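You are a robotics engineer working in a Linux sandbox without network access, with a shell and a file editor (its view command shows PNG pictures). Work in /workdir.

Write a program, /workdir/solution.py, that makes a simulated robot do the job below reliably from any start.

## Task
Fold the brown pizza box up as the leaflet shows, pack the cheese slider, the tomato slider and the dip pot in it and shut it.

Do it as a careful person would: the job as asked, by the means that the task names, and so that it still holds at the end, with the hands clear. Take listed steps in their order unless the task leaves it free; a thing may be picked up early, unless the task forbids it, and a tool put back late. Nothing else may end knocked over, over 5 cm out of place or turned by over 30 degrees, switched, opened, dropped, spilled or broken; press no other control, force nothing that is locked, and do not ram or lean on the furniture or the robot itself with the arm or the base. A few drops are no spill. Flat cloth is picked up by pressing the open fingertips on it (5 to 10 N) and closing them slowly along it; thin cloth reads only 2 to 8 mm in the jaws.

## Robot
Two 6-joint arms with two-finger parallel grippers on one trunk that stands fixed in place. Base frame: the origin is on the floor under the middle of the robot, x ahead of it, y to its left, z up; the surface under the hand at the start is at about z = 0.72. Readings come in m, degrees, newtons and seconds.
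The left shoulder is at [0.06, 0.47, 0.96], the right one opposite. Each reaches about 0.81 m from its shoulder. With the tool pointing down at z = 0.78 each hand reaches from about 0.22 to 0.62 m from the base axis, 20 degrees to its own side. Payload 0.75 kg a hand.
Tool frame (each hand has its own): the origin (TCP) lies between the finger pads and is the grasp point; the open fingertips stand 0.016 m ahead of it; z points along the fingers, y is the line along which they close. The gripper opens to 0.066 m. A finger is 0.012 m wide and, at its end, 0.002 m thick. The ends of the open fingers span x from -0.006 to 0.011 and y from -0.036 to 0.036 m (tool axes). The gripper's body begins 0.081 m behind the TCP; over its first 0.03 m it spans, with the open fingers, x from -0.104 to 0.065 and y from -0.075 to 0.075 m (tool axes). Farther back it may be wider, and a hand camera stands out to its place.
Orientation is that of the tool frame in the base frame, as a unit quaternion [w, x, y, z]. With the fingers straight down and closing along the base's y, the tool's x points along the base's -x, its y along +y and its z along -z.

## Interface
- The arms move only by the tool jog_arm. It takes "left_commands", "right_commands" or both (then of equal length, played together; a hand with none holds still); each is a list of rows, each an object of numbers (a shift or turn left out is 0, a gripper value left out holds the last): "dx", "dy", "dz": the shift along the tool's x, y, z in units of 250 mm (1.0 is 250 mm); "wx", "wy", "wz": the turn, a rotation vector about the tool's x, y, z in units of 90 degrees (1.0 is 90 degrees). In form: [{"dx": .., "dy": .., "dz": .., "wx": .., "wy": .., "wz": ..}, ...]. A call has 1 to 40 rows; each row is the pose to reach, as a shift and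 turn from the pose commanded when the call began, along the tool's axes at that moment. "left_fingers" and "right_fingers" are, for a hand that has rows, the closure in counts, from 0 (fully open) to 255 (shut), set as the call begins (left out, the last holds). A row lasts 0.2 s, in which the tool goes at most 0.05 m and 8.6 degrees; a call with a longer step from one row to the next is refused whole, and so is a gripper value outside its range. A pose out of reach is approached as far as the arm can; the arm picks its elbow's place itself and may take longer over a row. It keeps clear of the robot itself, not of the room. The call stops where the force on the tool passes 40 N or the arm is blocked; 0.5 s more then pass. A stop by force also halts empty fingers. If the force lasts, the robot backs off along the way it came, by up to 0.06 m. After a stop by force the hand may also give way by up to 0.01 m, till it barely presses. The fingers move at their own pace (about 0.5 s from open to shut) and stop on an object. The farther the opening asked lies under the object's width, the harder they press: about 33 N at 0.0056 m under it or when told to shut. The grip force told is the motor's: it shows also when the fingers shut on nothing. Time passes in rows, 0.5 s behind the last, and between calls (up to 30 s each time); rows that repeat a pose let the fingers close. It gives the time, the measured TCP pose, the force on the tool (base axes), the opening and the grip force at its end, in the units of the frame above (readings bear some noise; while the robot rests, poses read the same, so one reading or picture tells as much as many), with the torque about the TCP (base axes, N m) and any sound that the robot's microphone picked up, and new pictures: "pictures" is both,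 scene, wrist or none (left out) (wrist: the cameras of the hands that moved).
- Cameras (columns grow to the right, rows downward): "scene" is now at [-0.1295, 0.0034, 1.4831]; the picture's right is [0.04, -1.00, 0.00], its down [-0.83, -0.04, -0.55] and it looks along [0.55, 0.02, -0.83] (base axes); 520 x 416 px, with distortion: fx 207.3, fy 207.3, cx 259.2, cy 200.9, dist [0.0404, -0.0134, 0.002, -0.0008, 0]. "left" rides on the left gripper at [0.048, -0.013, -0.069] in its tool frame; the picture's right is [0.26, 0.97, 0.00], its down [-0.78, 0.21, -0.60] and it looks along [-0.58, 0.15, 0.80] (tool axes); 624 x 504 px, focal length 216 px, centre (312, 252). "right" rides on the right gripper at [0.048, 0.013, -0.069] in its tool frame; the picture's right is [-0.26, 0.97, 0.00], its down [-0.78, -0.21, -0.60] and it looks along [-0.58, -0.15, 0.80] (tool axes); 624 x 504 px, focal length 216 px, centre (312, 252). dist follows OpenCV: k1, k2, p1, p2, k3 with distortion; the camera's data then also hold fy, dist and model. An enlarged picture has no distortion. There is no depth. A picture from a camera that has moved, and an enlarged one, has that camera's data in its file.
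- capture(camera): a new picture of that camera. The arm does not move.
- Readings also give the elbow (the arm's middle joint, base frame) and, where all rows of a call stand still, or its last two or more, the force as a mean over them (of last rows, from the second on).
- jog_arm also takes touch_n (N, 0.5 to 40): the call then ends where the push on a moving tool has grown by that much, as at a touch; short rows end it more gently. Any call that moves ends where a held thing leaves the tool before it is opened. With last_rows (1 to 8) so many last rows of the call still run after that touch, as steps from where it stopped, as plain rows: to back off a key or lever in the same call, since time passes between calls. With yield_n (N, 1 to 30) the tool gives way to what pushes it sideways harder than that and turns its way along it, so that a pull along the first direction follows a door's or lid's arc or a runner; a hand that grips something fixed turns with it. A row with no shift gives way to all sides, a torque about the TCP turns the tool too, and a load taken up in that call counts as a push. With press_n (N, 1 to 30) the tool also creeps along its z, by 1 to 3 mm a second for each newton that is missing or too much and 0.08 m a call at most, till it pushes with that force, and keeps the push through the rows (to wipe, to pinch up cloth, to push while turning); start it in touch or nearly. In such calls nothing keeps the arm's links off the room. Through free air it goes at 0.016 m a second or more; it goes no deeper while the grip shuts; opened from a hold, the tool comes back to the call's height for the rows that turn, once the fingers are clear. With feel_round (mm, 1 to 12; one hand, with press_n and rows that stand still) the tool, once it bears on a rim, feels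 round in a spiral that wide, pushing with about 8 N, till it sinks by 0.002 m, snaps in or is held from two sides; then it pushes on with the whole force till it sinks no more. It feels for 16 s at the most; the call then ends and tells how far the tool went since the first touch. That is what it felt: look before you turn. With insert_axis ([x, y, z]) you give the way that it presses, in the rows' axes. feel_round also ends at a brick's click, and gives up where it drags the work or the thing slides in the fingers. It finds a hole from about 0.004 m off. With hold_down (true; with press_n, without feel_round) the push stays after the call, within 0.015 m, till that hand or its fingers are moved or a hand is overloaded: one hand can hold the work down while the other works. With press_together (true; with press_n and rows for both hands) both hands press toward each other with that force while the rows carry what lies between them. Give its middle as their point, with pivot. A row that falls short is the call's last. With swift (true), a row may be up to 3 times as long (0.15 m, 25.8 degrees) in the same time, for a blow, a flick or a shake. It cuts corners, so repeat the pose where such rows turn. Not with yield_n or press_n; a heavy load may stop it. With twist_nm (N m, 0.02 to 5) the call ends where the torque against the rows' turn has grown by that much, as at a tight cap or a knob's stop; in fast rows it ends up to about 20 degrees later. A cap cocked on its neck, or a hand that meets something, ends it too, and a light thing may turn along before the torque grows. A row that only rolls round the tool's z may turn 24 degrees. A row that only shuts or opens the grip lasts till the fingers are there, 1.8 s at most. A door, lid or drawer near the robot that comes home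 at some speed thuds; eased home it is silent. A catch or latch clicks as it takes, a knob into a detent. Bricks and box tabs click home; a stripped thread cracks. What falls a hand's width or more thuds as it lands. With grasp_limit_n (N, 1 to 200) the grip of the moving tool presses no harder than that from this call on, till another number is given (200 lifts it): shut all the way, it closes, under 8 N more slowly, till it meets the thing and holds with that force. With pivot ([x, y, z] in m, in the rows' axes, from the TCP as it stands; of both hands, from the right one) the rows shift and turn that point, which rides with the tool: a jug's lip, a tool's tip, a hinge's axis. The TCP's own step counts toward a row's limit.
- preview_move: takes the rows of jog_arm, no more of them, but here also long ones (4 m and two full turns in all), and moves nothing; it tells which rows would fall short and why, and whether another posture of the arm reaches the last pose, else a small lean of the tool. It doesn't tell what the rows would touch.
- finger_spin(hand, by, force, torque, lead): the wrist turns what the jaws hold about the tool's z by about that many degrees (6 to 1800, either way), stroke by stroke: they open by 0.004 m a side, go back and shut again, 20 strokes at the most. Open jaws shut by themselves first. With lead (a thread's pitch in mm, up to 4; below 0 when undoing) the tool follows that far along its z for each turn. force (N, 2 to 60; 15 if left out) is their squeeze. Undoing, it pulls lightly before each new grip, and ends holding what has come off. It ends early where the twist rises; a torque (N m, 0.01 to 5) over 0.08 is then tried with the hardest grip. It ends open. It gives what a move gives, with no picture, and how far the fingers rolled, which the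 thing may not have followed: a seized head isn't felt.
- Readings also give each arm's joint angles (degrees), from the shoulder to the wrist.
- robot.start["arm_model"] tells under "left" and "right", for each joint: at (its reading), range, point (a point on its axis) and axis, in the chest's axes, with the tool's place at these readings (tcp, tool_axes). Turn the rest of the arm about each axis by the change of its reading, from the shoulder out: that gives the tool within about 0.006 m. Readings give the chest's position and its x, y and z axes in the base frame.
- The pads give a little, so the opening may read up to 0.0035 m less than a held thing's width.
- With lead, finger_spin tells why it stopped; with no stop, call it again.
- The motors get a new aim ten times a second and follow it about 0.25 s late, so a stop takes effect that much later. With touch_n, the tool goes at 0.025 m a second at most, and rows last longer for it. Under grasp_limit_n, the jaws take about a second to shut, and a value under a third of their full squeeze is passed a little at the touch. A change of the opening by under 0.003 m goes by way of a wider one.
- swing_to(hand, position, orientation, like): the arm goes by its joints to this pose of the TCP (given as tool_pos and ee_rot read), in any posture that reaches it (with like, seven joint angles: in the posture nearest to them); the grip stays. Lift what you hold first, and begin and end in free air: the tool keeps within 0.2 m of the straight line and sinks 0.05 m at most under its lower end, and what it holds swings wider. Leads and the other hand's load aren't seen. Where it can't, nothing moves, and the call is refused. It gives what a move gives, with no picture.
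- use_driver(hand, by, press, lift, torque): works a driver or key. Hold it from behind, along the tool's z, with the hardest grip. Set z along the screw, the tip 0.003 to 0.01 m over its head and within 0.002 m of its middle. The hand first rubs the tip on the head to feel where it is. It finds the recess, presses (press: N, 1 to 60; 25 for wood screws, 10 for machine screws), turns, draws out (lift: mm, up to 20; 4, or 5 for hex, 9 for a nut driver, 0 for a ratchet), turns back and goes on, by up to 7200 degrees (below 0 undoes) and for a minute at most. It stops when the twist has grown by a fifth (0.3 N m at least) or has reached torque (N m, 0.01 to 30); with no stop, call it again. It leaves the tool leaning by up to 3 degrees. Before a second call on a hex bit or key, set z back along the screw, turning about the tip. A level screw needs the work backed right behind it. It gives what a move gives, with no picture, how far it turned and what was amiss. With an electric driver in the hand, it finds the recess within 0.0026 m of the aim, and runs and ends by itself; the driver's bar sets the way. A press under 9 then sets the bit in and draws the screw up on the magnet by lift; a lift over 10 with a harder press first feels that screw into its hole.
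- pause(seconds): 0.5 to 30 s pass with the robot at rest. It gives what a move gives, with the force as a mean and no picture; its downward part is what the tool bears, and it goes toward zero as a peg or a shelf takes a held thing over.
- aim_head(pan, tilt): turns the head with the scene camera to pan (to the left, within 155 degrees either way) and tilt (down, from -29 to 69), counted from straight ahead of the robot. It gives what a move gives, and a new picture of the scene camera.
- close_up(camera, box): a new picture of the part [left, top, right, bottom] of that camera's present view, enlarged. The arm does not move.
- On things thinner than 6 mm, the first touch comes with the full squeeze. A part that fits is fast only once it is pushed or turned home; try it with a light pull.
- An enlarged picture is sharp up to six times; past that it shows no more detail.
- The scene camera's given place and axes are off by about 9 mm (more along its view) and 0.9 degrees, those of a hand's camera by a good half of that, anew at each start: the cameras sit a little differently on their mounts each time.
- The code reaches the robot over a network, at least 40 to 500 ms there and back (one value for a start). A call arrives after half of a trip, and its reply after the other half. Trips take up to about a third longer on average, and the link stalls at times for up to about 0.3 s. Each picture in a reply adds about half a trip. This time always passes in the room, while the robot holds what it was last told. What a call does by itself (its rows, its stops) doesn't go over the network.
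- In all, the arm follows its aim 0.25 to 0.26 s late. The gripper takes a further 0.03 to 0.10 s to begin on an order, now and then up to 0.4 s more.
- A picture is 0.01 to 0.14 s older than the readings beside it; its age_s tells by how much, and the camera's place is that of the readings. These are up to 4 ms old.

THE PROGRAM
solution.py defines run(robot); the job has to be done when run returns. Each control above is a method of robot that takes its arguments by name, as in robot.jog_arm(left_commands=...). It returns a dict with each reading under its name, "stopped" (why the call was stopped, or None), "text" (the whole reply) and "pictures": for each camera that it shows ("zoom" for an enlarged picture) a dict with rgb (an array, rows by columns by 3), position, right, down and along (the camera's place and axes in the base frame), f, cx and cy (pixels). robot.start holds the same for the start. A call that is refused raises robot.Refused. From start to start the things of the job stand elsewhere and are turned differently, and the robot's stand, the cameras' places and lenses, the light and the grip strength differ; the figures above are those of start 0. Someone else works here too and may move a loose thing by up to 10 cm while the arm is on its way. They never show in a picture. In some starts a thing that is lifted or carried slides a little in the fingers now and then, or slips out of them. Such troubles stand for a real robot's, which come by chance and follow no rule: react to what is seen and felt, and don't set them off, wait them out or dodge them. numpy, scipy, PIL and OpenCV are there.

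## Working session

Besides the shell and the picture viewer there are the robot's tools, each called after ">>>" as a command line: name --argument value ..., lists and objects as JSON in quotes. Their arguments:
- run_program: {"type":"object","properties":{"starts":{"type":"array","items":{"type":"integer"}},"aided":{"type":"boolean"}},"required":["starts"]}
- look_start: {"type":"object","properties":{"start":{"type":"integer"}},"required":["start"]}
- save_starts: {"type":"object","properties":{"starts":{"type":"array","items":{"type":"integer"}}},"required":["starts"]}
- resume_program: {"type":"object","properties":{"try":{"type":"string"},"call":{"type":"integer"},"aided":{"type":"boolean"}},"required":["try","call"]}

Start 0 reads:
t: 0.0
left_tool_pos: [0.351, 0.0317, 0.9619]
left_ee_rot: [-0.007, 0.003, 1.0, 0.01]
left_wrist_force: [0.1, -0.2, -0.1]
left_moment: [0.06, 0.01, 0.0]
left_finger_gap: 0.066
left_grip_force: 0.1
left_joint angles: [56.4, 37.8, 0.0, 52.0, 0.0, 91.6, 56.1]
left_elbow: [0.188, 0.2778, 1.16]
right_tool_pos: [0.3442, -0.2881, 0.9919]
right_ee_rot: [-0.008, -0.003, 1.0, -0.005]
right_wrist_force: [-0.4, -0.1, 0.0]
right_moment: [0.0, 0.0, -0.02]
right_finger_gap: 0.066
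right_grip_force: 0.0
right_joint angles: [32.6, -1.9, 0.0, 105.5, 0.0, 77.6, 32.4]
right_elbow: [0.1021, -0.4431, 1.2619]
chest position: [-0.0, 0.0002, 0.96]
chest axes: [[1.0, 0.0002, 0.0], [-0.0002, 1.0, 0.0], [0.0, 0.0, 1.0]]
head pan, tilt: [2.5, 56.5]
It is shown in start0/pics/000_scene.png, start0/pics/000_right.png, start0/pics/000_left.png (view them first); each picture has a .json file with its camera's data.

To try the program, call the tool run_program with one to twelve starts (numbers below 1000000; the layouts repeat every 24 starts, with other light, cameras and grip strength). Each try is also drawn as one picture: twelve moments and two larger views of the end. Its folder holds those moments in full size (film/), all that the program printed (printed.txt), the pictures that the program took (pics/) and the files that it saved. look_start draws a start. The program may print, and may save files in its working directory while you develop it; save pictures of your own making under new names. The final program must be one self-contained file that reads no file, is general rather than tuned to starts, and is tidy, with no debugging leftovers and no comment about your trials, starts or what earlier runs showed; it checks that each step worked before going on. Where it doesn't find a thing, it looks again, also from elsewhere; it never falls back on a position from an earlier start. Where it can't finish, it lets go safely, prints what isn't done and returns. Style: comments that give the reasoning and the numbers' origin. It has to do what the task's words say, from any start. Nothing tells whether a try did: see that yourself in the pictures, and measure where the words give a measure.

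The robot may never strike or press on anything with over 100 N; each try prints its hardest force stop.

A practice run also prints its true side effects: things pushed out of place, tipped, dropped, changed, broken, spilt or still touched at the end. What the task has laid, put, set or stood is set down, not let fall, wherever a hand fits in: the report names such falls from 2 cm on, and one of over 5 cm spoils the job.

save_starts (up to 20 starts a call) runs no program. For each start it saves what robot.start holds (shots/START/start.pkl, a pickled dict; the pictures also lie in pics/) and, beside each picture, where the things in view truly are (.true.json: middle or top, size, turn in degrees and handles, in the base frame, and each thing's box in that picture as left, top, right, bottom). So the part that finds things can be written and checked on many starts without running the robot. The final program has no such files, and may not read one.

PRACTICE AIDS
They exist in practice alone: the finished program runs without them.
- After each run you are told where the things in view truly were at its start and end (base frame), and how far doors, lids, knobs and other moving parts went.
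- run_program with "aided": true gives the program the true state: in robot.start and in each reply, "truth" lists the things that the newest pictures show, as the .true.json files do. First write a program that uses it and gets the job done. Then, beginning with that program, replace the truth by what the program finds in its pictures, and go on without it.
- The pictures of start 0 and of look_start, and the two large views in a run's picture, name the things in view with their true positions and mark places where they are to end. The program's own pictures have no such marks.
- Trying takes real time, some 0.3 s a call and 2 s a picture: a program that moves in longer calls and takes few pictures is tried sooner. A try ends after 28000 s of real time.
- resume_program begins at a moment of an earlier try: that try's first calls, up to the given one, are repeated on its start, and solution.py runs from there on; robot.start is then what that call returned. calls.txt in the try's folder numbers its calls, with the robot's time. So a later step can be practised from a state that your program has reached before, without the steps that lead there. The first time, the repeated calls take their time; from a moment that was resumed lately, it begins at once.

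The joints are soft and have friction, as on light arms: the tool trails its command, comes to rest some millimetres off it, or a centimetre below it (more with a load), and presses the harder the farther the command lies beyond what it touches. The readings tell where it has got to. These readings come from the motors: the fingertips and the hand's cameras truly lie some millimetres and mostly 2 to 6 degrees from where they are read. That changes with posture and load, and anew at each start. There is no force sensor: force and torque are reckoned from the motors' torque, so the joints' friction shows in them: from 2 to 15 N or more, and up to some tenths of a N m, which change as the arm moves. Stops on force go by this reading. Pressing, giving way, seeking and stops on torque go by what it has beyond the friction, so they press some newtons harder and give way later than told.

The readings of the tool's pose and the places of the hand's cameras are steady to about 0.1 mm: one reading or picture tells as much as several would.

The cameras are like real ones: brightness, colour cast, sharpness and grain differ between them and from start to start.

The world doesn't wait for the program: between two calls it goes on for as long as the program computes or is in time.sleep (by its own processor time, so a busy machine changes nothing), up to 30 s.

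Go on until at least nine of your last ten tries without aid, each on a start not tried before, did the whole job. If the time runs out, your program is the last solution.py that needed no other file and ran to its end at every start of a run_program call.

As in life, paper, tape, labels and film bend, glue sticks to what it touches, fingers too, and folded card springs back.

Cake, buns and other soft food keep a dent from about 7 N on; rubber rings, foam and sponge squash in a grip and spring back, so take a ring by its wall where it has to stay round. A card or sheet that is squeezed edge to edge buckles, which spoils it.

```bash
cd /workdir && ls -laR . | head -50 && cat start0/pics/*.json && nproc && free -g && python3 -V
```

```text
.:
total 16
drwxr-xr-x  4 agent agent 4096 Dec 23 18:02 .
drwxr-xr-x 22 root  root  4096 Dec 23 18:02 ..
drwxr-xr-x  2 agent agent 4096 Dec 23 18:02 pics
drwxr-xr-x  3 agent agent 4096 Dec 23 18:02 start0

./pics:
total 8
drwxr-xr-x 2 agent agent 4096 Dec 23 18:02 .
drwxr-xr-x 4 agent agent 4096 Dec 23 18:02 ..

./start0:
total 12
drwxr-xr-x 3 agent agent 4096 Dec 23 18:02 .
drwxr-xr-x 4 agent agent 4096 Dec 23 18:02 ..
drwxr-xr-x 2 agent agent 4096 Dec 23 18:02 pics

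./start0/pics:
total 1164
drwxr-xr-x 2 agent agent   4096 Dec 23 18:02 .
drwxr-xr-x 3 agent agent   4096 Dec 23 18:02 ..
-rw-r--r-- 1 agent agent    195 Jan  1  1970 000_left.json
-rw-r--r-- 1 agent agent 416576 Jan  1  1970 000_left.png
-rw-r--r-- 1 agent agent    201 Jan  1  1970 000_right.json
-rw-r--r-- 1 agent agent 428673 Jan  1  1970 000_right.png
-rw-r--r-- 1 agent agent    276 Jan  1  1970 000_scene.json
-rw-r--r-- 1 agent agent 321558 Jan  1  1970 000_scene.png
{"position": [0.304, 0.017, 1.0322], "right": [-0.2511, 0.9677, 0.0235], "down": [0.7851, 0.1893, 0.5898], "along": [0.5663, 0.1665, -0.8073], "f": 216.3, "cx": 312.0, "cy": 252.0, "age_s": 0.02}{"position": [0.2969, -0.2756, 1.0623], "right": [0.2518, 0.9676, -0.0139], "down": [0.7859, -0.1961, 0.5864], "along": [0.5647, -0.1586, -0.8099], "f": 216.3, "cx": 312.0, "cy": 252.0, "age_s": 0.022}{"position": [-0.1295, 0.0034, 1.4831], "right": [0.0446, -0.999, 0.0], "down": [-0.8327, -0.0372, -0.5524], "along": [0.5519, 0.0247, -0.8336], "f": 207.3, "cx": 259.2, "cy": 200.9, "fy": 207.3, "dist": [0.0404, -0.0134, 0.002, -0.0008, 0], "model": "radial", "age_s": 0.032}2
               total        used        free      shared  buff/cache   available
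Mem:               3           0           3           0           0           3
Swap:              0           0           0
Python 3.13.15
```

View /workdir/start0/pics/000_scene.png

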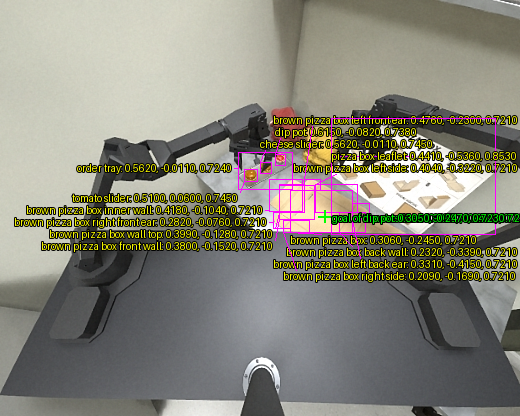

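View /workdir/start0/pics/000_left.png

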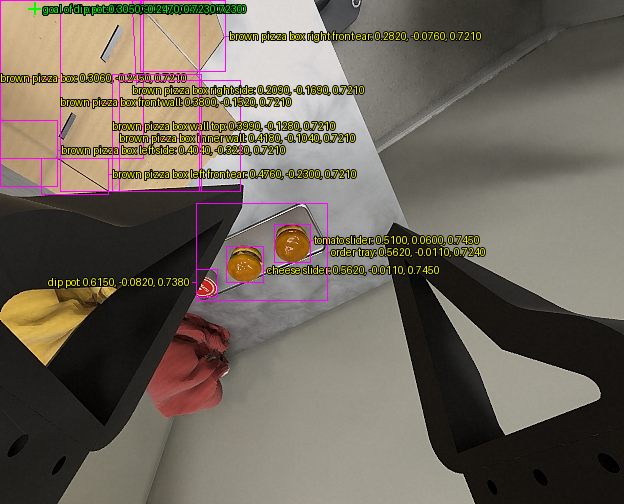

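View /workdir/start0/pics/000_right.png

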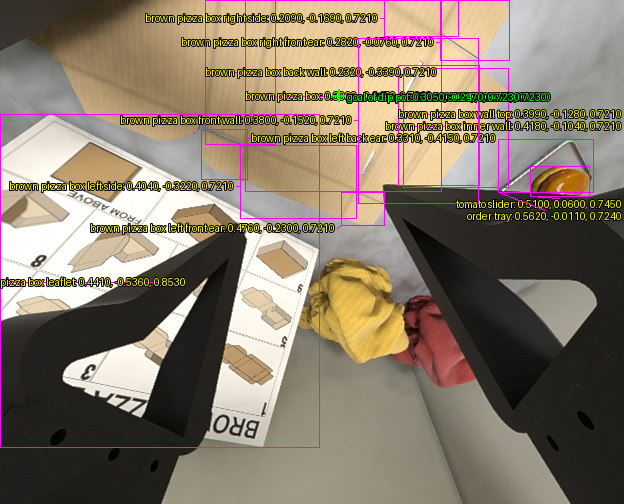

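>>> save_starts --starts '[0,1,2,3,4,5,6,7,8,9,10,11]'

```text
shots/0: start.pkl, pics/000_scene.true.json, pics/000_right.true.json, pics/000_left.true.json
shots/1: start.pkl, pics/000_scene.true.json, pics/000_right.true.json, pics/000_left.true.json
shots/2: start.pkl, pics/000_scene.true.json, pics/000_right.true.json, pics/000_left.true.json
shots/3: start.pkl, pics/000_scene.true.json, pics/000_right.true.json, pics/000_left.true.json
shots/4: start.pkl, pics/000_scene.true.json, pics/000_right.true.json, pics/000_left.true.json
shots/5: start.pkl, pics/000_scene.true.json, pics/000_right.true.json, pics/000_left.true.json
shots/6: start.pkl, pics/000_scene.true.json, pics/000_right.true.json, pics/000_left.true.json
shots/7: start.pkl, pics/000_scene.true.json, pics/000_right.true.json, pics/000_left.true.json
shots/8: start.pkl, pics/000_scene.true.json, pics/000_right.true.json, pics/000_left.true.json
shots/9: start.pkl, pics/000_scene.true.json, pics/000_right.true.json, pics/000_left.true.json
shots/10: start.pkl, pics/000_scene.true.json, pics/000_right.true.json, pics/000_left.true.json
shots/11: start.pkl, pics/000_scene.true.json, pics/000_right.true.json, pics/000_left.true.json
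```

>>> save_starts --starts '[12,13,14,15,16,17,18,19,20,21,22,23]'

```text
shots/12: start.pkl, pics/000_scene.true.json, pics/000_right.true.json, pics/000_left.true.json
shots/13: start.pkl, pics/000_scene.true.json, pics/000_right.true.json, pics/000_left.true.json
shots/14: start.pkl, pics/000_scene.true.json, pics/000_right.true.json, pics/000_left.true.json
shots/15: start.pkl, pics/000_scene.true.json, pics/000_right.true.json, pics/000_left.true.json
shots/16: start.pkl, pics/000_scene.true.json, pics/000_right.true.json, pics/000_left.true.json
shots/17: start.pkl, pics/000_scene.true.json, pics/000_right.true.json, pics/000_left.true.json
shots/18: start.pkl, pics/000_scene.true.json, pics/000_right.true.json, pics/000_left.true.json
shots/19: start.pkl, pics/000_scene.true.json, pics/000_right.true.json, pics/000_left.true.json
shots/20: start.pkl, pics/000_scene.true.json, pics/000_right.true.json, pics/000_left.true.json
shots/21: start.pkl, pics/000_scene.true.json, pics/000_right.true.json, pics/000_left.true.json
shots/22: start.pkl, pics/000_scene.true.json, pics/000_right.true.json, pics/000_left.true.json
shots/23: start.pkl, pics/000_scene.true.json, pics/000_right.true.json, pics/000_left.true.json
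```

```bash
cd /workdir && ls -R shots/0 && cat shots/0/pics/000_scene.true.json && python3 -c "
import pickle
s=pickle.load(open('shots/0/start.pkl','rb'))
for k,v in s.items():
    if k=='pictures':
        for c,p in v.items(): print(c,{a:(b.shape if a=='rgb' else b) for a,b in p.items()})
    else: print(k,':',v)
"; pip list 2>/dev/null
```

```text
shots/0:
pics
start.pkl

shots/0/pics:
000_left.json
000_left.png
000_left.true.json
000_right.json
000_right.png
000_right.true.json
000_scene.json
000_scene.png
000_scene.true.json
{"time_s": 0.0, "things": [{"name": "brown pizza box", "centre": [0.306, -0.245, 0.721], "size": [0.193, 0.183, 0.003], "yaw": 142.0, "tilt": 0, "foot_top_z": [0.72, 0.723], "box": [290, 190, 352, 232]}, {"name": "cheese slider", "centre": [0.562, -0.011, 0.745], "size": [0.055, 0.055, 0.042], "yaw": 36.0, "tilt": 0, "foot_top_z": [0.724, 0.766], "box": [260, 162, 271, 173]}, {"name": "brown pizza box inside", "top": [0.305, -0.247, 0.723], "size": [0.166, 0.146], "yaw": 142.0}, {"name": "tomato slider", "centre": [0.51, 0.06, 0.745], "size": [0.055, 0.055, 0.042], "yaw": 76.0, "tilt": 0, "foot_top_z": [0.724, 0.766], "box": [244, 169, 257, 181]}, {"name": "dip pot", "centre": [0.615, -0.082, 0.738], "size": [0.052, 0.052, 0.028], "yaw": 36.0, "tilt": 0, "foot_top_z": [0.724, 0.752], "box": [275, 154, 285, 165]}, {"name": "brown pizza box right front ear", "centre": [0.282, -0.076, 0.721], "handles": [[0.299, -0.061, 0.721]], "moves": "turns", "axis": [0.79, -0.62, 0.0], "pivot": [0.263, -0.099, 0.721], "now": -0.0, "shut_open": [90.0, 0.0], "box": [273, 212, 290, 228]}, {"name": "brown pizza box left side", "centre": [0.404, -0.322, 0.721], "moves": "turns", "axis": [-0.62, -0.79, 0.0], "pivot": [0.382, -0.305, 0.721], "now": 0.0, "shut_open":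 [90.0, 0.0], "box": [315, 184, 357, 212]}, {"name": "brown pizza box inner wall", "centre": [0.418, -0.104, 0.721], "handles": [[0.43, -0.089, 0.721]], "moves": "turns", "axis": [0.79, -0.62, 0.0], "pivot": [0.401, -0.125, 0.721], "now": -0.0, "shut_open": [90.0, 0.0], "box": [269, 179, 302, 211]}, {"name": "brown pizza box wall top", "centre": [0.399, -0.128, 0.721], "moves": "turns", "axis": [0.79, -0.62, 0.0], "pivot": [0.397, -0.13, 0.721], "now": -0.0, "shut_open": [90.0, 0.0], "box": [279, 184, 304, 212]}, {"name": "brown pizza box back wall", "centre": [0.232, -0.339, 0.721], "moves": "turns", "axis": [-0.79, 0.62, 0.0], "pivot": [0.249, -0.317, 0.721], "now": -0.0, "shut_open": [90.0, 0.0], "box": [339, 212, 365, 232]}, {"name": "brown pizza box left back ear", "centre": [0.331, -0.415, 0.721], "handles": [[0.308, -0.426, 0.721]], "moves": "turns", "axis": [-0.79, 0.62, 0.0], "pivot": [0.349, -0.392, 0.721], "now": 0.0, "shut_open": [90.0, 0.0], "box": [352, 203, 369, 219]}, {"name": "brown pizza box front wall", "centre": [0.38, -0.152, 0.721], "moves": "turns", "axis": [0.79, -0.62, 0.0], "pivot": [0.363, -0.174, 0.721], "now": -0.0, "shut_open": [90.0, 0.0], "box": [279, 185, 314, 219]}, {"name": "brown pizza box left front ear", "centre": [0.476, -0.23, 0.721], "handles": [[0.482, -0.205, 0.721]], "moves": "turns", "axis": [0.79, -0.62, 0.0], "pivot": [0.459, -0.254, 0.721], "now": -0.0, "shut_open": [90.0, 0.0], "box": [304, 179, 320, 190]}, {"name": "order tray", "centre": [0.562, -0.011, 0.724], "size": [0.1, 0.27, 0.009], "yaw": 36.0, "tilt": 0, "foot_top_z": [0.72, 0.729], "box": [238, 152, 292, 189]}, {"name": "pizza box leaflet", "centre": [0.441, -0.536, 0.853], "size": [0.42, 0.193, 0.265], "yaw": -138.0, "tilt": 0, "foot_top_z": [0.72, 0.985], "box":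 [331, 118, 495, 234]}, {"name": "brown pizza box right side", "centre": [0.209, -0.169, 0.721], "moves": "turns", "axis": [0.62, 0.79, 0.0], "pivot": [0.23, -0.186, 0.721], "now": 0.0, "shut_open": [90.0, 0.0], "box": [283, 220, 309, 232]}]}stopped : None
text : t: 0.0
left_tool_pos: [0.351, 0.0317, 0.9619]
left_ee_rot: [-0.007, 0.003, 1.0, 0.01]
left_wrist_force: [0.1, -0.2, -0.1]
left_moment: [0.06, 0.01, 0.0]
left_finger_gap: 0.066
left_grip_force: 0.1
left_joint angles: [56.4, 37.8, 0.0, 52.0, 0.0, 91.6, 56.1]
left_elbow: [0.188, 0.2778, 1.16]
right_tool_pos: [0.3442, -0.2881, 0.9919]
right_ee_rot: [-0.008, -0.003, 1.0, -0.005]
right_wrist_force: [-0.4, -0.1, 0.0]
right_moment: [0.0, 0.0, -0.02]
right_finger_gap: 0.066
right_grip_force: 0.0
right_joint angles: [32.6, -1.9, 0.0, 105.5, 0.0, 77.6, 32.4]
right_elbow: [0.1021, -0.4431, 1.2619]
chest position: [-0.0, 0.0002, 0.96]
chest axes: [[1.0, 0.0002, 0.0], [-0.0002, 1.0, 0.0], [0.0, 0.0, 1.0]]
head pan, tilt: [2.5, 56.5]
t : 0.0
left_tool_pos : [0.351, 0.0317, 0.9619]
left_ee_rot : [-0.007, 0.003, 1.0, 0.01]
left_wrist_force : [0.1, -0.2, -0.1]
left_moment : [0.06, 0.01, 0.0]
left_finger_gap : 0.066
left_grip_force : 0.1
left_joint angles : [56.4, 37.8, 0.0, 52.0, 0.0, 91.6, 56.1]
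left_elbow : [0.188, 0.2778, 1.16]
right_tool_pos : [0.3442, -0.2881, 0.9919]
right_ee_rot : [-0.008, -0.003, 1.0, -0.005]
right_wrist_force : [-0.4, -0.1, 0.0]
right_moment : [0.0, 0.0, -0.02]
right_finger_gap : 0.066
right_grip_force : 0.0
right_joint angles : [32.6, -1.9, 0.0, 105.5, 0.0, 77.6, 32.4]
right_elbow : [0.1021, -0.4431, 1.2619]
chest position : [-0.0, 0.0002, 0.96]
chest axes : [[1.0, 0.0002, 0.0], [-0.0002, 1.0, 0.0], [0.0, 0.0, 1.0]]
head pan, tilt : [2.5, 56.5]
scene {'position': array([-0.1295,  0.0034,  1.4831]), 'right': array([ 0.0446, -0.999 ,  0.    ]), 'down': array([-0.8327, -0.0372, -0.5524]), 'along': array([ 0.5519,  0.0247, -0.8336]), 'f': 207.3, 'cx': 259.2, 'cy': 200.9, 'fy': 207.3, 'dist': array([ 0.0404, -0.0134,  0.002 , -0.0008,  0.    ]), 'model': 'radial', 'age_s': 0.032, 'rgb': (416, 520, 3)}
right {'position': array([ 0.2969, -0.2756,  1.0623]), 'right': array([ 0.2518,  0.9676, -0.0139]), 'down': array([ 0.7859, -0.1961,  0.5864]), 'along': array([ 0.5647, -0.1586, -0.8099]), 'f': 216.3, 'cx': 312.0, 'cy': 252.0, 'age_s': 0.022, 'rgb': (504, 624, 3)}
left {'position': array([0.304 , 0.017 , 1.0322]), 'right': array([-0.2511,  0.9677,  0.0235]), 'down': array([0.7851, 0.1893, 0.5898]), 'along': array([ 0.5663,  0.1665, -0.8073]), 'f': 216.3, 'cx': 312.0, 'cy': 252.0, 'age_s': 0.02, 'rgb': (504, 624, 3)}
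arm_model : {'left': {'at': [56.4, 37.82, 0.0, 51.95, 0.04, 91.64, 56.06], 'range': [[-175.0, 175.0], [-104.0, 70.0], [0.0, 0.0], [2.0, 178.0], [-175.0, 175.0], [-105.0, 126.0], [-175.0, 175.0]], 'point': [[0.06, 0.47, -0.048], [0.06, 0.47, 0.0], [0.06, 0.47, 0.0], [0.1878, 0.2776, 0.2005], [0.2985, 0.111, 0.2013], [0.3539, 0.0277, 0.2017], [0.3524, 0.0298, 0.097]], 'axis': [[0.0, 0.0, -1.0], [0.8329, 0.5534, 0.0], [0.0, 0.0, 0.0], [0.8329, 0.5534, 0.0], [-0.5534, 0.8329, -0.004], [0.8329, 0.5534, -0.0007], [0.0142, -0.0201, 0.9997]], 'slides': [False, False, False, False, False, False, False], 'tcp': [0.3511, 0.0318, 0.002], 'tool_axes': [[-0.9999, 0.005, 0.0135], [0.0053, 0.9998, 0.0201], [-0.0134, 0.0201, -0.9997]]}, 'right': {'at': [32.65, -1.94, 0.0, 105.48, -0.02, 77.57, 32.36], 'range': [[-175.0, 175.0], [-104.0, 70.0], [0.0, 0.0], [2.0, 178.0], [-175.0, 175.0], [-105.0, 126.0], [-175.0, 175.0]], 'point': [[0.06, -0.47, -0.0481], [0.06, -0.47, 0.0], [0.06, -0.47, 0.0], [0.1016, -0.4434, 0.3018], [0.2653, -0.3385, 0.255], [0.3471, -0.286, 0.2316], [0.3455, -0.2872, 0.1269]], 'axis': [[0.0, 0.0, 1.0], [-0.5395, 0.842, 0.0], [0.0, 0.0, 0.0], [-0.5395, 0.842, 0.0], [0.8186, 0.5245, -0.2341], [-0.5395, 0.842, -0.0004], [-0.0161, -0.0108, -0.9998]], 'slides': [False, False, False, False, False, False, False], 'tcp': [0.344, -0.2882, 0.0319], 'tool_axes': [[-0.9999, -0.0042, 0.0154], [-0.0044, 0.9999, -0.0107], [-0.0153, -0.0108, -0.9998]]}}
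```

```bash
cd /workdir && mkdir -p v && python3 -c "
import pickle,numpy as np
from PIL import Image
import json
for blk in range(2):
    ims=[pickle.load(open(f'shots/{i}/start.pkl','rb'))['pictures']['scene']['rgb'] for i in range(blk*12,blk*12+12)]
    rows=[np.hstack(ims[r*4:r*4+4]) for r in range(3)]
    Image.fromarray(np.vstack(rows)).save(f'v/scenes{blk}.png')
for i in range(24):
    T={}
    for c in ['scene','left','right']:
        for t in json.load(open(f'shots/{i}/pics/000_{c}.true.json'))['things']: T[t['name']]=t
    s=pickle.load(open(f'shots/{i}/start.pkl','rb'))
    print(i,[(k,T[k]['centre'],T[k]['yaw'],T[k]['size']) for k in ['brown pizza box'] if k in T],[(k,T[k]['centre'],T[k]['yaw']) for k in ['order tray','pizza box leaflet'] if k in T], [k for k in T if 'brown' not in k and k not in ['order tray','pizza box leaflet']])
"; python3 -c "import cv2,scipy,numpy;print(cv2.__version__,scipy.__version__,numpy.__version__)"; python3 -c "import matplotlib"; python3 -c "import mujoco"
```

```text
0 [('brown pizza box', [0.306, -0.245, 0.721], 142.0, [0.193, 0.183, 0.003])] [('order tray', [0.562, -0.011, 0.724], 36.0), ('pizza box leaflet', [0.441, -0.536, 0.853], -138.0)] ['cheese slider', 'tomato slider', 'dip pot']
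1 [('brown pizza box', [0.288, -0.219, 0.721], 149.0, [0.193, 0.183, 0.003])] [('order tray', [0.539, 0.097, 0.724], 143.0), ('pizza box leaflet', [0.407, -0.51, 0.853], -131.0)] ['cheese slider', 'tomato slider', 'dip pot']
2 [('brown pizza box', [0.398, -0.127, 0.721], 135.0, [0.193, 0.183, 0.003])] [('order tray', [0.595, 0.161, 0.724], 39.0)] ['cheese slider', 'tomato slider', 'dip pot']
3 [('brown pizza box', [0.334, -0.15, 0.721], 110.0, [0.193, 0.183, 0.003])] [('order tray', [0.598, 0.176, 0.724], 77.0)] ['cheese slider', 'tomato slider', 'dip pot']
4 [('brown pizza box', [0.33, -0.225, 0.721], 102.0, [0.193, 0.183, 0.003])] [('order tray', [0.595, 0.089, 0.724], 141.0), ('pizza box leaflet', [0.494, -0.499, 0.853], -140.0)] ['cheese slider', 'tomato slider', 'dip pot']
5 [('brown pizza box', [0.385, -0.107, 0.721], 133.0, [0.193, 0.183, 0.003])] [] ['cheese slider', 'tomato slider', 'dip pot']
6 [('brown pizza box', [0.314, -0.227, 0.721], 131.0, [0.193, 0.183, 0.003])] [('order tray', [0.552, 0.115, 0.724], 143.0)] ['cheese slider', 'tomato slider', 'dip pot']
7 [('brown pizza box', [0.337, -0.239, 0.721], 141.0, [0.193, 0.183, 0.003])] [('pizza box leaflet', [0.43, -0.511, 0.853], -133.0)] ['cheese slider', 'tomato slider', 'dip pot', 'yellow t-shirt']
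8 [('brown pizza box', [0.366, -0.165, 0.721], 113.0, [0.193, 0.183, 0.003])] [('pizza box leaflet', [0.517, -0.469, 0.853], -139.0)] ['cheese slider', 'tomato slider', 'dip pot']
9 [('brown pizza box', [0.315, -0.225, 0.721], 133.0, [0.193, 0.183, 0.003])] [('order tray', [0.521, 0.11, 0.724], -14.0), ('pizza box leaflet', [0.453, -0.529, 0.853], -132.0)] ['cheese slider', 'tomato slider', 'dip pot']
10 [('brown pizza box', [0.413, -0.24, 0.721], 119.0, [0.193, 0.183, 0.003])] [('order tray', [0.517, 0.159, 0.724], -43.0)] ['cheese slider', 'tomato slider', 'dip pot']
11 [('brown pizza box', [0.292, -0.18, 0.721], 160.0, [0.193, 0.183, 0.003])] [('order tray', [0.552, 0.069, 0.724], -6.0)] ['cheese slider', 'tomato slider', 'dip pot']
12 [('brown pizza box', [0.381, -0.203, 0.721], 123.0, [0.193, 0.183, 0.003])] [('pizza box leaflet', [0.482, -0.514, 0.853], -132.0)] ['cheese slider', 'tomato slider', 'dip pot']
13 [('brown pizza box', [0.405, -0.178, 0.721], 127.0, [0.193, 0.183, 0.003])] [] ['cheese slider', 'tomato slider', 'dip pot']
14 [('brown pizza box', [0.328, -0.164, 0.721], 140.0, [0.193, 0.183, 0.003])] [('pizza box leaflet', [0.519, -0.452, 0.853], -132.0)] ['cheese slider', 'tomato slider', 'dip pot']
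15 [('brown pizza box', [0.373, -0.154, 0.721], 130.0, [0.193, 0.183, 0.003])] [] ['cheese slider', 'tomato slider', 'dip pot']
16 [('brown pizza box', [0.426, -0.197, 0.721], 129.0, [0.193, 0.183, 0.003])] [] ['cheese slider', 'tomato slider', 'dip pot']
17 [('brown pizza box', [0.284, -0.236, 0.721], 104.0, [0.193, 0.183, 0.003])] [('order tray', [0.489, 0.07, 0.724], -109.0), ('pizza box leaflet', [0.473, -0.544, 0.853], -132.0)] ['cheese slider', 'tomato slider', 'dip pot', 'yellow t-shirt']
18 [('brown pizza box', [0.352, -0.179, 0.721], 110.0, [0.193, 0.183, 0.003])] [('pizza box leaflet', [0.495, -0.443, 0.853], -135.0)] ['cheese slider', 'tomato slider', 'dip pot']
19 [('brown pizza box', [0.352, -0.226, 0.721], 101.0, [0.193, 0.183, 0.003])] [('order tray', [0.491, 0.144, 0.724], -32.0)] ['cheese slider', 'tomato slider', 'dip pot']
20 [('brown pizza box', [0.327, -0.247, 0.721], 114.0, [0.193, 0.183, 0.003])] [('order tray', [0.594, 0.038, 0.724], -45.0), ('pizza box leaflet', [0.449, -0.538, 0.853], -141.0)] ['cheese slider', 'tomato slider', 'dip pot']
21 [('brown pizza box', [0.322, -0.229, 0.721], 103.0, [0.193, 0.183, 0.003])] [('order tray', [0.516, 0.122, 0.724], 167.0)] ['cheese slider', 'tomato slider', 'dip pot', 'yellow t-shirt']
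22 [('brown pizza box', [0.286, -0.218, 0.721], 132.0, [0.193, 0.183, 0.003])] [('order tray', [0.5, 0.097, 0.724], -84.0), ('pizza box leaflet', [0.442, -0.527, 0.853], -143.0)] ['cheese slider', 'tomato slider', 'dip pot']
23 [('brown pizza box', [0.355, -0.229, 0.721], 135.0, [0.193, 0.183, 0.003])] [('order tray', [0.539, 0.078, 0.724], -171.0), ('pizza box leaflet', [0.428, -0.513, 0.853], -137.0)] ['cheese slider', 'tomato slider', 'dip pot']
4.12.0 1.16.1 2.3.5Traceback (most recent call last):
  File "<string>", line 1, in <module>
    import matplotlib
ModuleNotFoundError: No module named 'matplotlib'
```

View /workdir/v/scenes0.png

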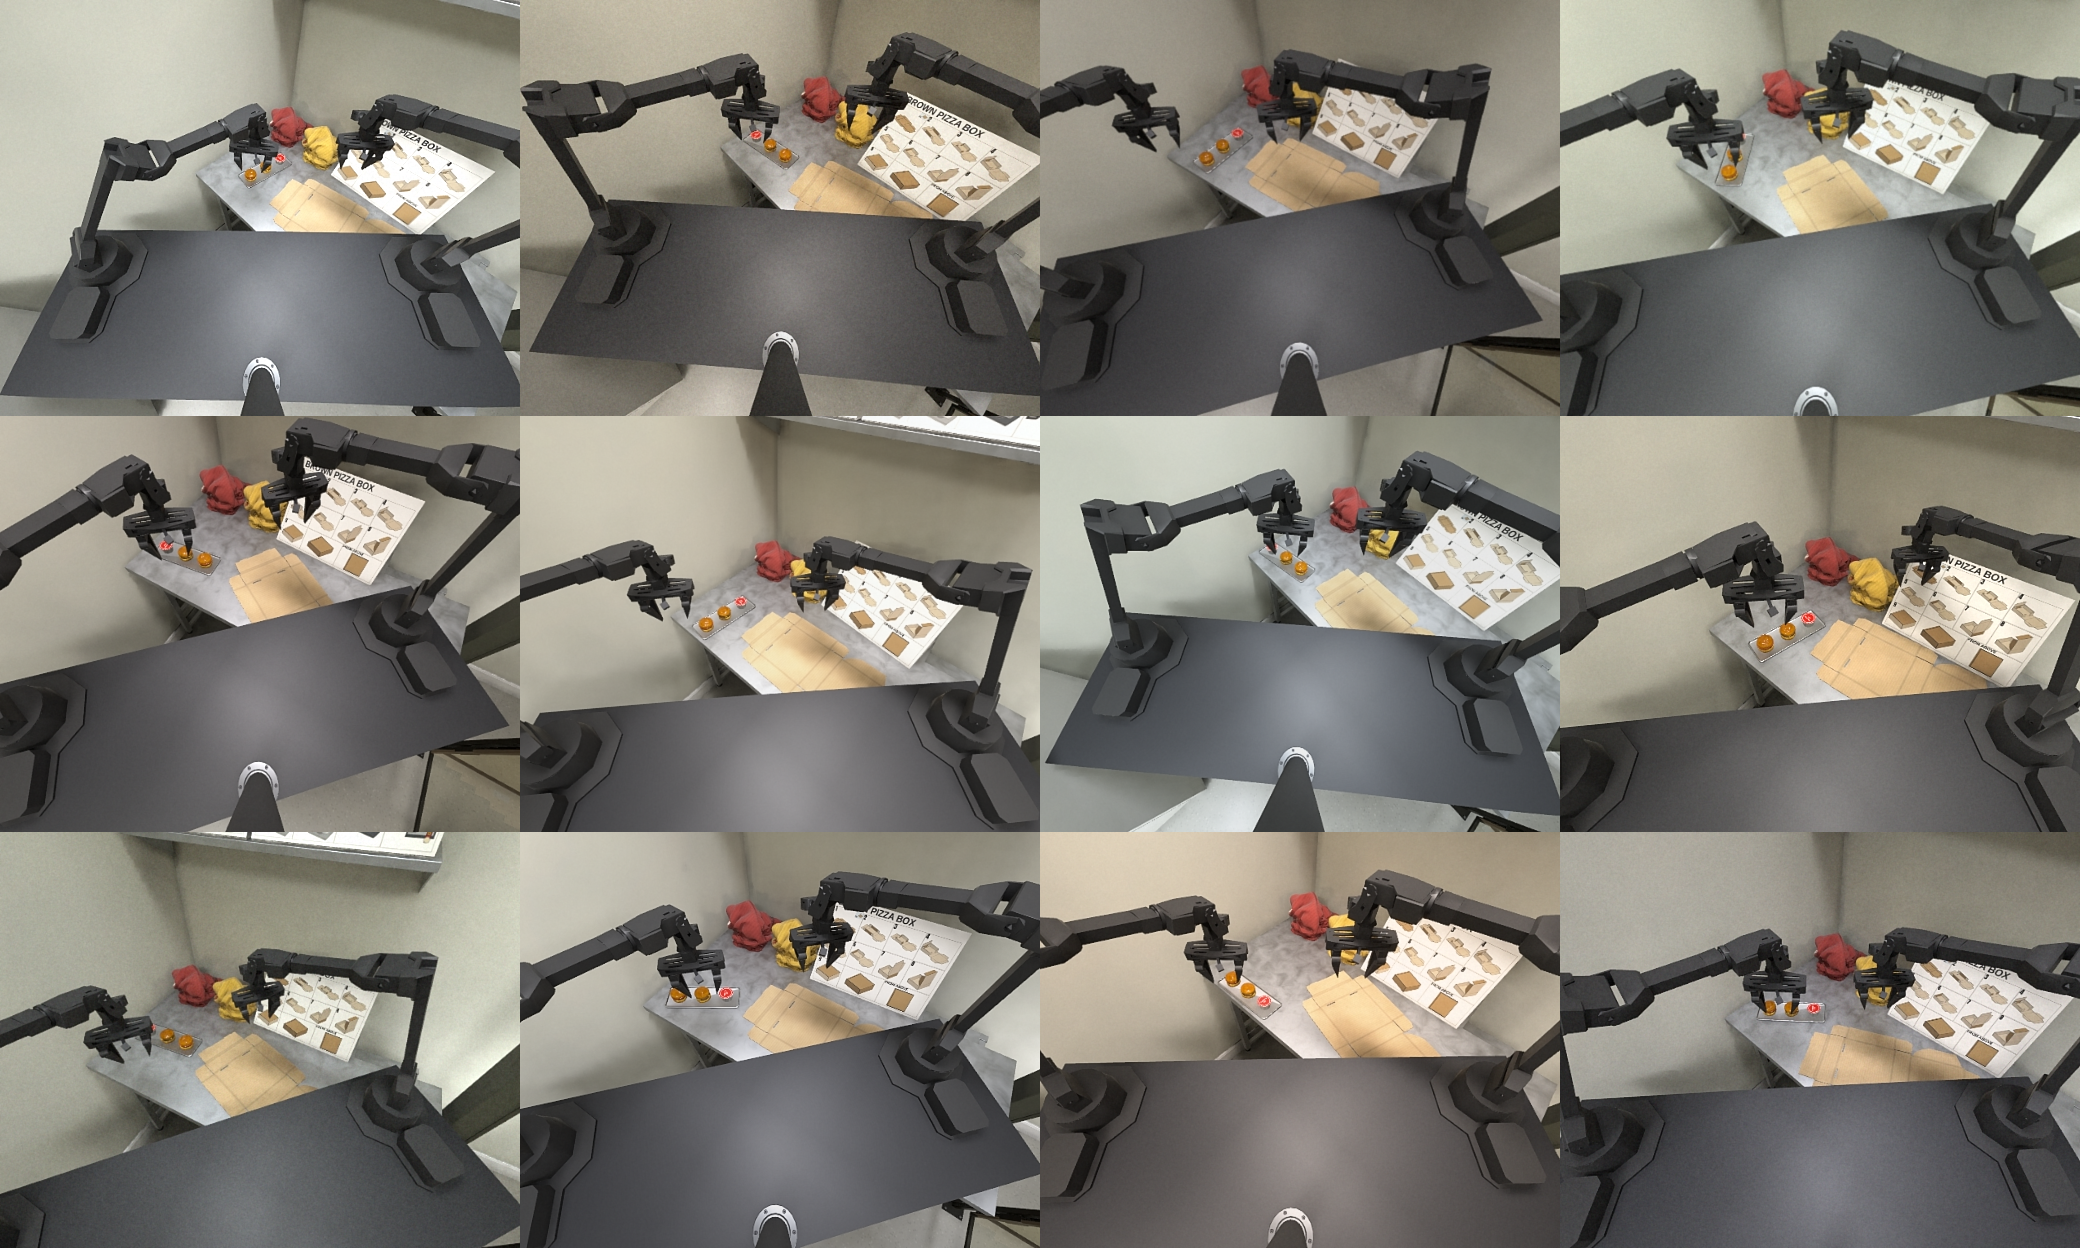

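View /workdir/v/scenes1.png

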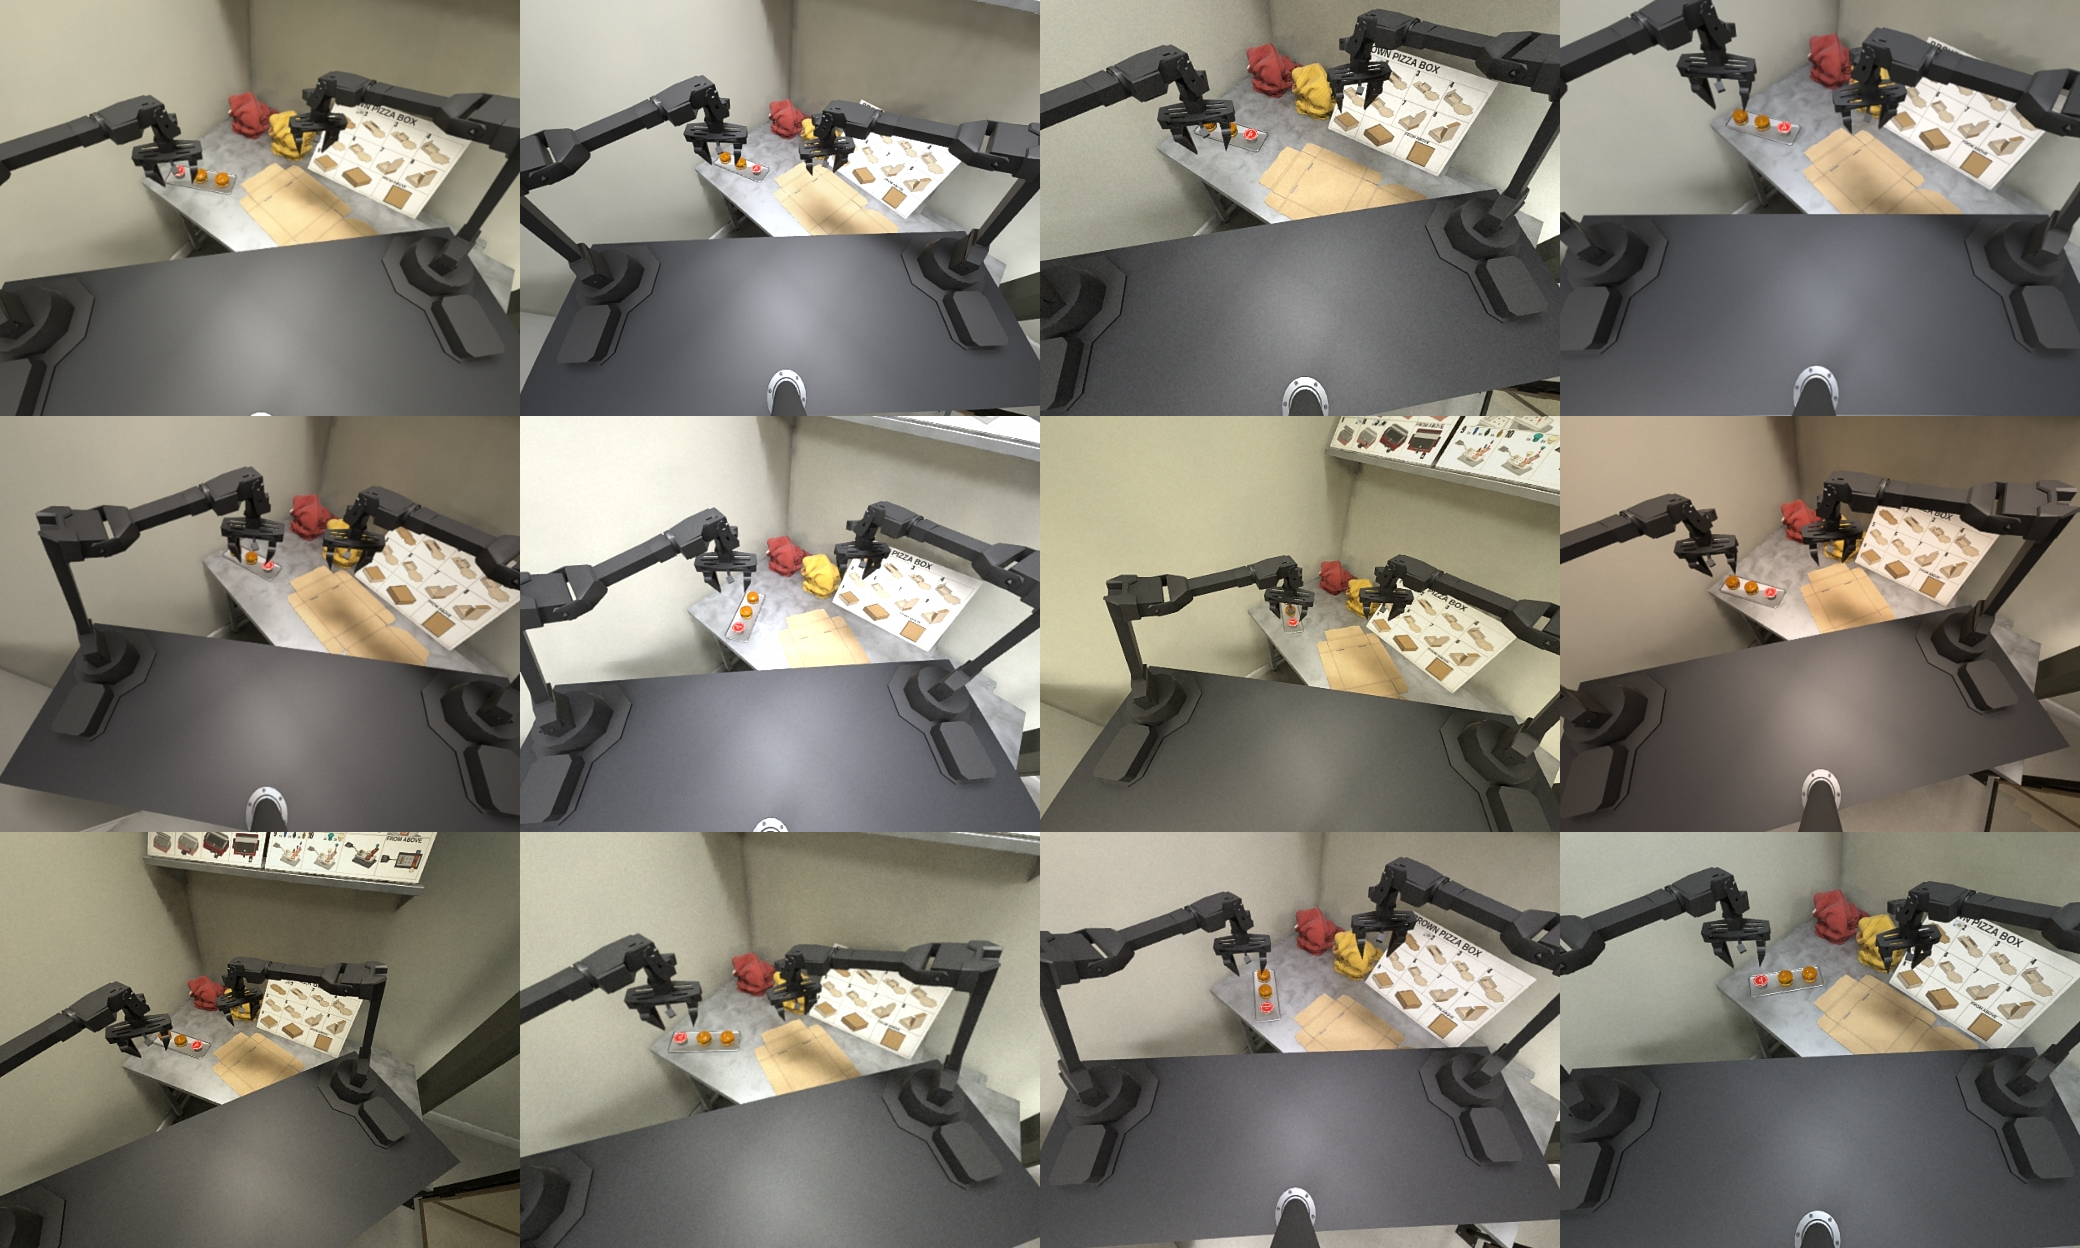

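```bash
cd /workdir && python3 -c "import mujoco; print(mujoco.__version__)"; python3 -c "
import pkgutil; print(sorted(m.name for m in pkgutil.iter_modules() if 'site-packages' in str(m.module_finder)))"; which gcc g++ cc clang
cat > solution.py <<'EOF'
import numpy as np
from PIL import Image
def run(robot):
    r = robot.start
    print(r.keys())
    r = robot.aim_head(pan=-30, tilt=45)
    Image.fromarray(r['pictures']['scene']['rgb']).save('head.png')
    p = r['pictures']['scene']
    def proj(X):
        d=np.array(X)-p['position']
        return p['cx']+p['f']*d@p['right']/(d@p['along']), p['cy']+p['f']*d@p['down']/(d@p['along'])
    u,v=proj([0.517,-0.469,0.853])
    rows=[dict(dx=0.0,dy=0.15*k/10*4,dz=-0.0) for k in range(1,11)]
    rows2=[dict(dx=0.0,dy=0.2*k/10*4,dz=-0.0) for k in range(1,11)]
    r=robot.jog_arm(left_commands=rows,right_commands=rows2,pictures='both')
    print(r['text'])
    for i,(du,dv) in enumerate([(-35,-25),(25,-25),(-35,25),(25,25)]):
        z=robot.close_up(camera='scene',box=[int(u+du-43),int(v+dv-35),int(u+du+43),int(v+dv+35)])
    z=robot.close_up(camera='scene',box=[int(u-80),int(v-64),int(u+80),int(v+64)])
    print(z['text'])
    print({k:(v if k!='rgb' else v.shape) for k,v in z['pictures']['zoom'].items()})
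EOF
```

```text
3.10.0
['OpenGL', 'PIL', 'absl', 'etils', 'fsspec', 'glfw', 'importlib_resources', 'mujoco', 'numpy', 'scipy', 'typing_extensions', 'zipp']which: no gcc in (/usr/local/sbin:/usr/local/bin:/usr/sbin:/usr/bin:/sbin:/bin)
which: no g++ in (/usr/local/sbin:/usr/local/bin:/usr/sbin:/usr/bin:/sbin:/bin)
which: no cc in (/usr/local/sbin:/usr/local/bin:/usr/sbin:/usr/bin:/sbin:/bin)
which: no clang in (/usr/local/sbin:/usr/local/bin:/usr/sbin:/usr/bin:/sbin:/bin)
```

>>> run_program --starts '[8]' --aided true

```text
start 8: the program ran to its end; ended at 6 s after 7 calls; force stops 0; side effects: none; picture: runs/003_start8/film.png
truly, at the start (base frame, m): brown pizza box middle [0.366, -0.165, 0.721], turned 113.0 degrees; cheese slider middle [0.638, 0.099, 0.745], turned 139.0 degrees; brown pizza box inside top [0.364, -0.165, 0.723], turned 113.0 degrees; tomato slider middle [0.58, 0.033, 0.745], turned 179.0 degrees; dip pot middle [0.696, 0.166, 0.738], turned 139.0 degrees; brown pizza box left side middle [0.415, -0.279, 0.721], turned to 0.0 degrees (shut 90.0, open 0.0); brown pizza box front wall middle [0.475, -0.118, 0.721], turned to -0.0 degrees (shut 90.0, open 0.0); brown pizza box left front ear middle [0.523, -0.232, 0.721], turned to -0.0 degrees (shut 90.0, open 0.0); brown pizza box wall top middle [0.504, -0.105, 0.721], turned to -0.0 degrees (shut 90.0, open 0.0); brown pizza box right front ear middle [0.425, -0.004, 0.721], turned to -0.0 degrees (shut 90.0, open 0.0); brown pizza box back wall middle [0.256, -0.212, 0.721], turned to -0.0 degrees (shut 90.0, open 0.0); brown pizza box left back ear middle [0.306, -0.325, 0.721], turned to 0.0 degrees (shut 90.0, open 0.0); brown pizza box inner wall middle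 [0.532, -0.093, 0.721], turned to -0.0 degrees (shut 90.0, open 0.0); brown pizza box right side middle [0.317, -0.05, 0.721], turned to 0.0 degrees (shut 90.0, open 0.0); pizza box leaflet middle [0.517, -0.469, 0.853], turned -139.0 degrees; brown pizza box right back ear middle [0.209, -0.097, 0.721], turned to 0.0 degrees (shut 90.0, open 0.0)
truly, at the end (base frame, m): brown pizza box middle [0.366, -0.165, 0.721], turned 113.0 degrees; cheese slider middle [0.638, 0.099, 0.745], turned 139.0 degrees; brown pizza box inside top [0.364, -0.165, 0.723], turned 113.0 degrees; tomato slider middle [0.58, 0.033, 0.745], turned 179.0 degrees; dip pot middle [0.696, 0.166, 0.738], turned 139.0 degrees; brown pizza box right front ear middle [0.425, -0.004, 0.721], turned to -0.0 degrees (shut 90.0, open 0.0); brown pizza box right side middle [0.317, -0.05, 0.721], turned to 0.0 degrees (shut 90.0, open 0.0); brown pizza box front wall middle [0.475, -0.118, 0.721], turned to -0.0 degrees (shut 90.0, open 0.0); brown pizza box wall top middle [0.504, -0.105, 0.721], turned to -0.0 degrees (shut 90.0, open 0.0); brown pizza box inner wall middle [0.532, -0.093, 0.721], turned to -0.0 degrees (shut 90.0, open 0.0); brown pizza box right back ear middle [0.209, -0.097, 0.721], turned to 0.0 degrees (shut 90.0, open 0.0); brown pizza box back wall middle [0.256, -0.212, 0.721], turned to -0.0 degrees (shut 90.0, open 0.0); brown pizza box left front ear middle [0.523, -0.232, 0.721], turned to -0.0 degrees (shut 90.0, open 0.0); order tray middle [0.638, 0.099, 0.724], turned 139.0 degrees; brown pizza box left side middle [0.415, -0.279, 0.721], turned to 0.0 degrees (shut 90.0, open 0.0); brown pizza box left back ear middle [0.306, -0.325, 0.721], turned to 0.0 degrees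 (shut 90.0, open 0.0)
truly, parts that move: brown pizza box left side turns from 90 (shut) to 0 (open) degrees: 0 at the start, 0 to 0 on the way, 0 at the end; brown pizza box front wall turns from 90 (shut) to 0 (open) degrees: -0 at the start, -0 to -0 on the way, -0 at the end; brown pizza box left front ear turns from 90 (shut) to 0 (open) degrees: -0 at the start, -0 to -0 on the way, -0 at the end; brown pizza box wall top turns from 90 (shut) to 0 (open) degrees: -0 at the start, -0 to -0 on the way, -0 at the end; brown pizza box right front ear turns from 90 (shut) to 0 (open) degrees: -0 at the start, -0 to -0 on the way, -0 at the end; brown pizza box back wall turns from 90 (shut) to 0 (open) degrees: -0 at the start, -0 to -0 on the way, -0 at the end; brown pizza box left back ear turns from 90 (shut) to 0 (open) degrees: 0 at the start, 0 to 0 on the way, 0 at the end; brown pizza box inner wall turns from 90 (shut) to 0 (open) degrees: -0 at the start, -0 to -0 on the way, -0 at the end
dict_keys(['stopped', 'text', 't', 'left_tool_pos', 'left_ee_rot', 'left_wrist_force', 'left_moment', 'left_finger_gap', 'left_grip_force', 'left_joint angles', 'left_elbow', 'right_tool_pos', 'right_ee_rot', 'right_wrist_force', 'right_moment', 'right_finger_gap', 'right_grip_force', 'right_joint angles', 'right_elbow', 'chest position', 'chest axes', 'head pan, tilt', 'truth', 'pictures', 'arm_model'])
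t: 4.2
left_tool_pos: [0.3869, 0.306, 0.9505]
left_ee_rot: [-0.01, 0.001, 1.0, 0.005]
left_wrist_force: [4.7, -2.7, -0.1]
left_moment: [0.01, 0.06, 0.0]
left_finger_gap: 0.0659
left_grip_force: 0.0
left_joint angles: [26.6, 5.6, 0.0, 104.4, 0.0, 71.5, 26.5]
left_elbow: [0.1389, 0.4299, 1.2529]
right_tool_pos: [0.4054, -0.0219, 0.9638]
right_ee_rot: [-0.007, -0.004, 1.0, -0.008]
right_wrist_force: [-2.4, -4.0, 0.2]
right_moment: [-0.03, -0.02, 0.03]
right_finger_gap: 0.0659
right_grip_force: 0.1
right_joint angles: [52.4, 56.7, 0.0, 16.2, 0.1, 108.4, 51.9]
right_elbow: [0.2328, -0.2461, 1.0752]
right hand out of reach, approached as far as the arm can: row 10 (row 10: the arm is stretched; short by 0.006 m and 0.0 degrees)
left joints allow a turn about the tool's z of: [200.0, -150.0]
right joints allow a turn about the tool's z of: [120.0, -220.0]
chest position: [0.0, -0.0001, 0.9599]
chest axes: [[1.0, 0.0, 0.0], [0.0, 1.0, 0.0], [0.0, 0.0, 1.0]]
head pan, tilt: [-30.0, 45.1]
3.26 times; it has an f, cx and cy of its own
{'position': array([-0.1288, -0.0452,  1.4998]), 'right': array([-0.5006, -0.8657,  0.    ]), 'down': array([-0.6132,  0.3546, -0.7059]), 'along': array([ 0.6111, -0.3533, -0.7083]), 'f': 813.5, 'cx': 224.8, 'cy': 283.1, 'age_s': 0.103, 'rgb': (417, 520, 3)}
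```

```bash
cd /workdir && ls -R runs/003_start8; cat runs/003_start8/calls.txt
```

```text
runs/003_start8:
calls.txt
film
film.png
head.png
pics
printed.txt
solution.py

runs/003_start8/film:
00_0s.png
01_0s.png
02_1s.png
03_1s.png
04_1s.png
05_1s.png
06_4s.png
07_4s.png
08_4s.png
09_4s.png
10_6s.png
11_6s.png

runs/003_start8/pics:
000_left.json
000_left.png
000_right.json
000_right.png
000_scene.json
000_scene.png
001_scene.json
001_scene.png
002_left.json
002_left.png
002_right.json
002_right.png
002_scene.json
002_scene.png
003_zoom.json
003_zoom.png
004_zoom.json
004_zoom.png
005_zoom.json
005_zoom.png
006_zoom.json
006_zoom.png
007_zoom.json
007_zoom.png
1 1.3 s aim_head
2 4.2 s jog_arm
3 4.7 s close_up
4 5.0 s close_up
5 5.3 s close_up
6 5.6 s close_up
7 5.9 s close_up
```

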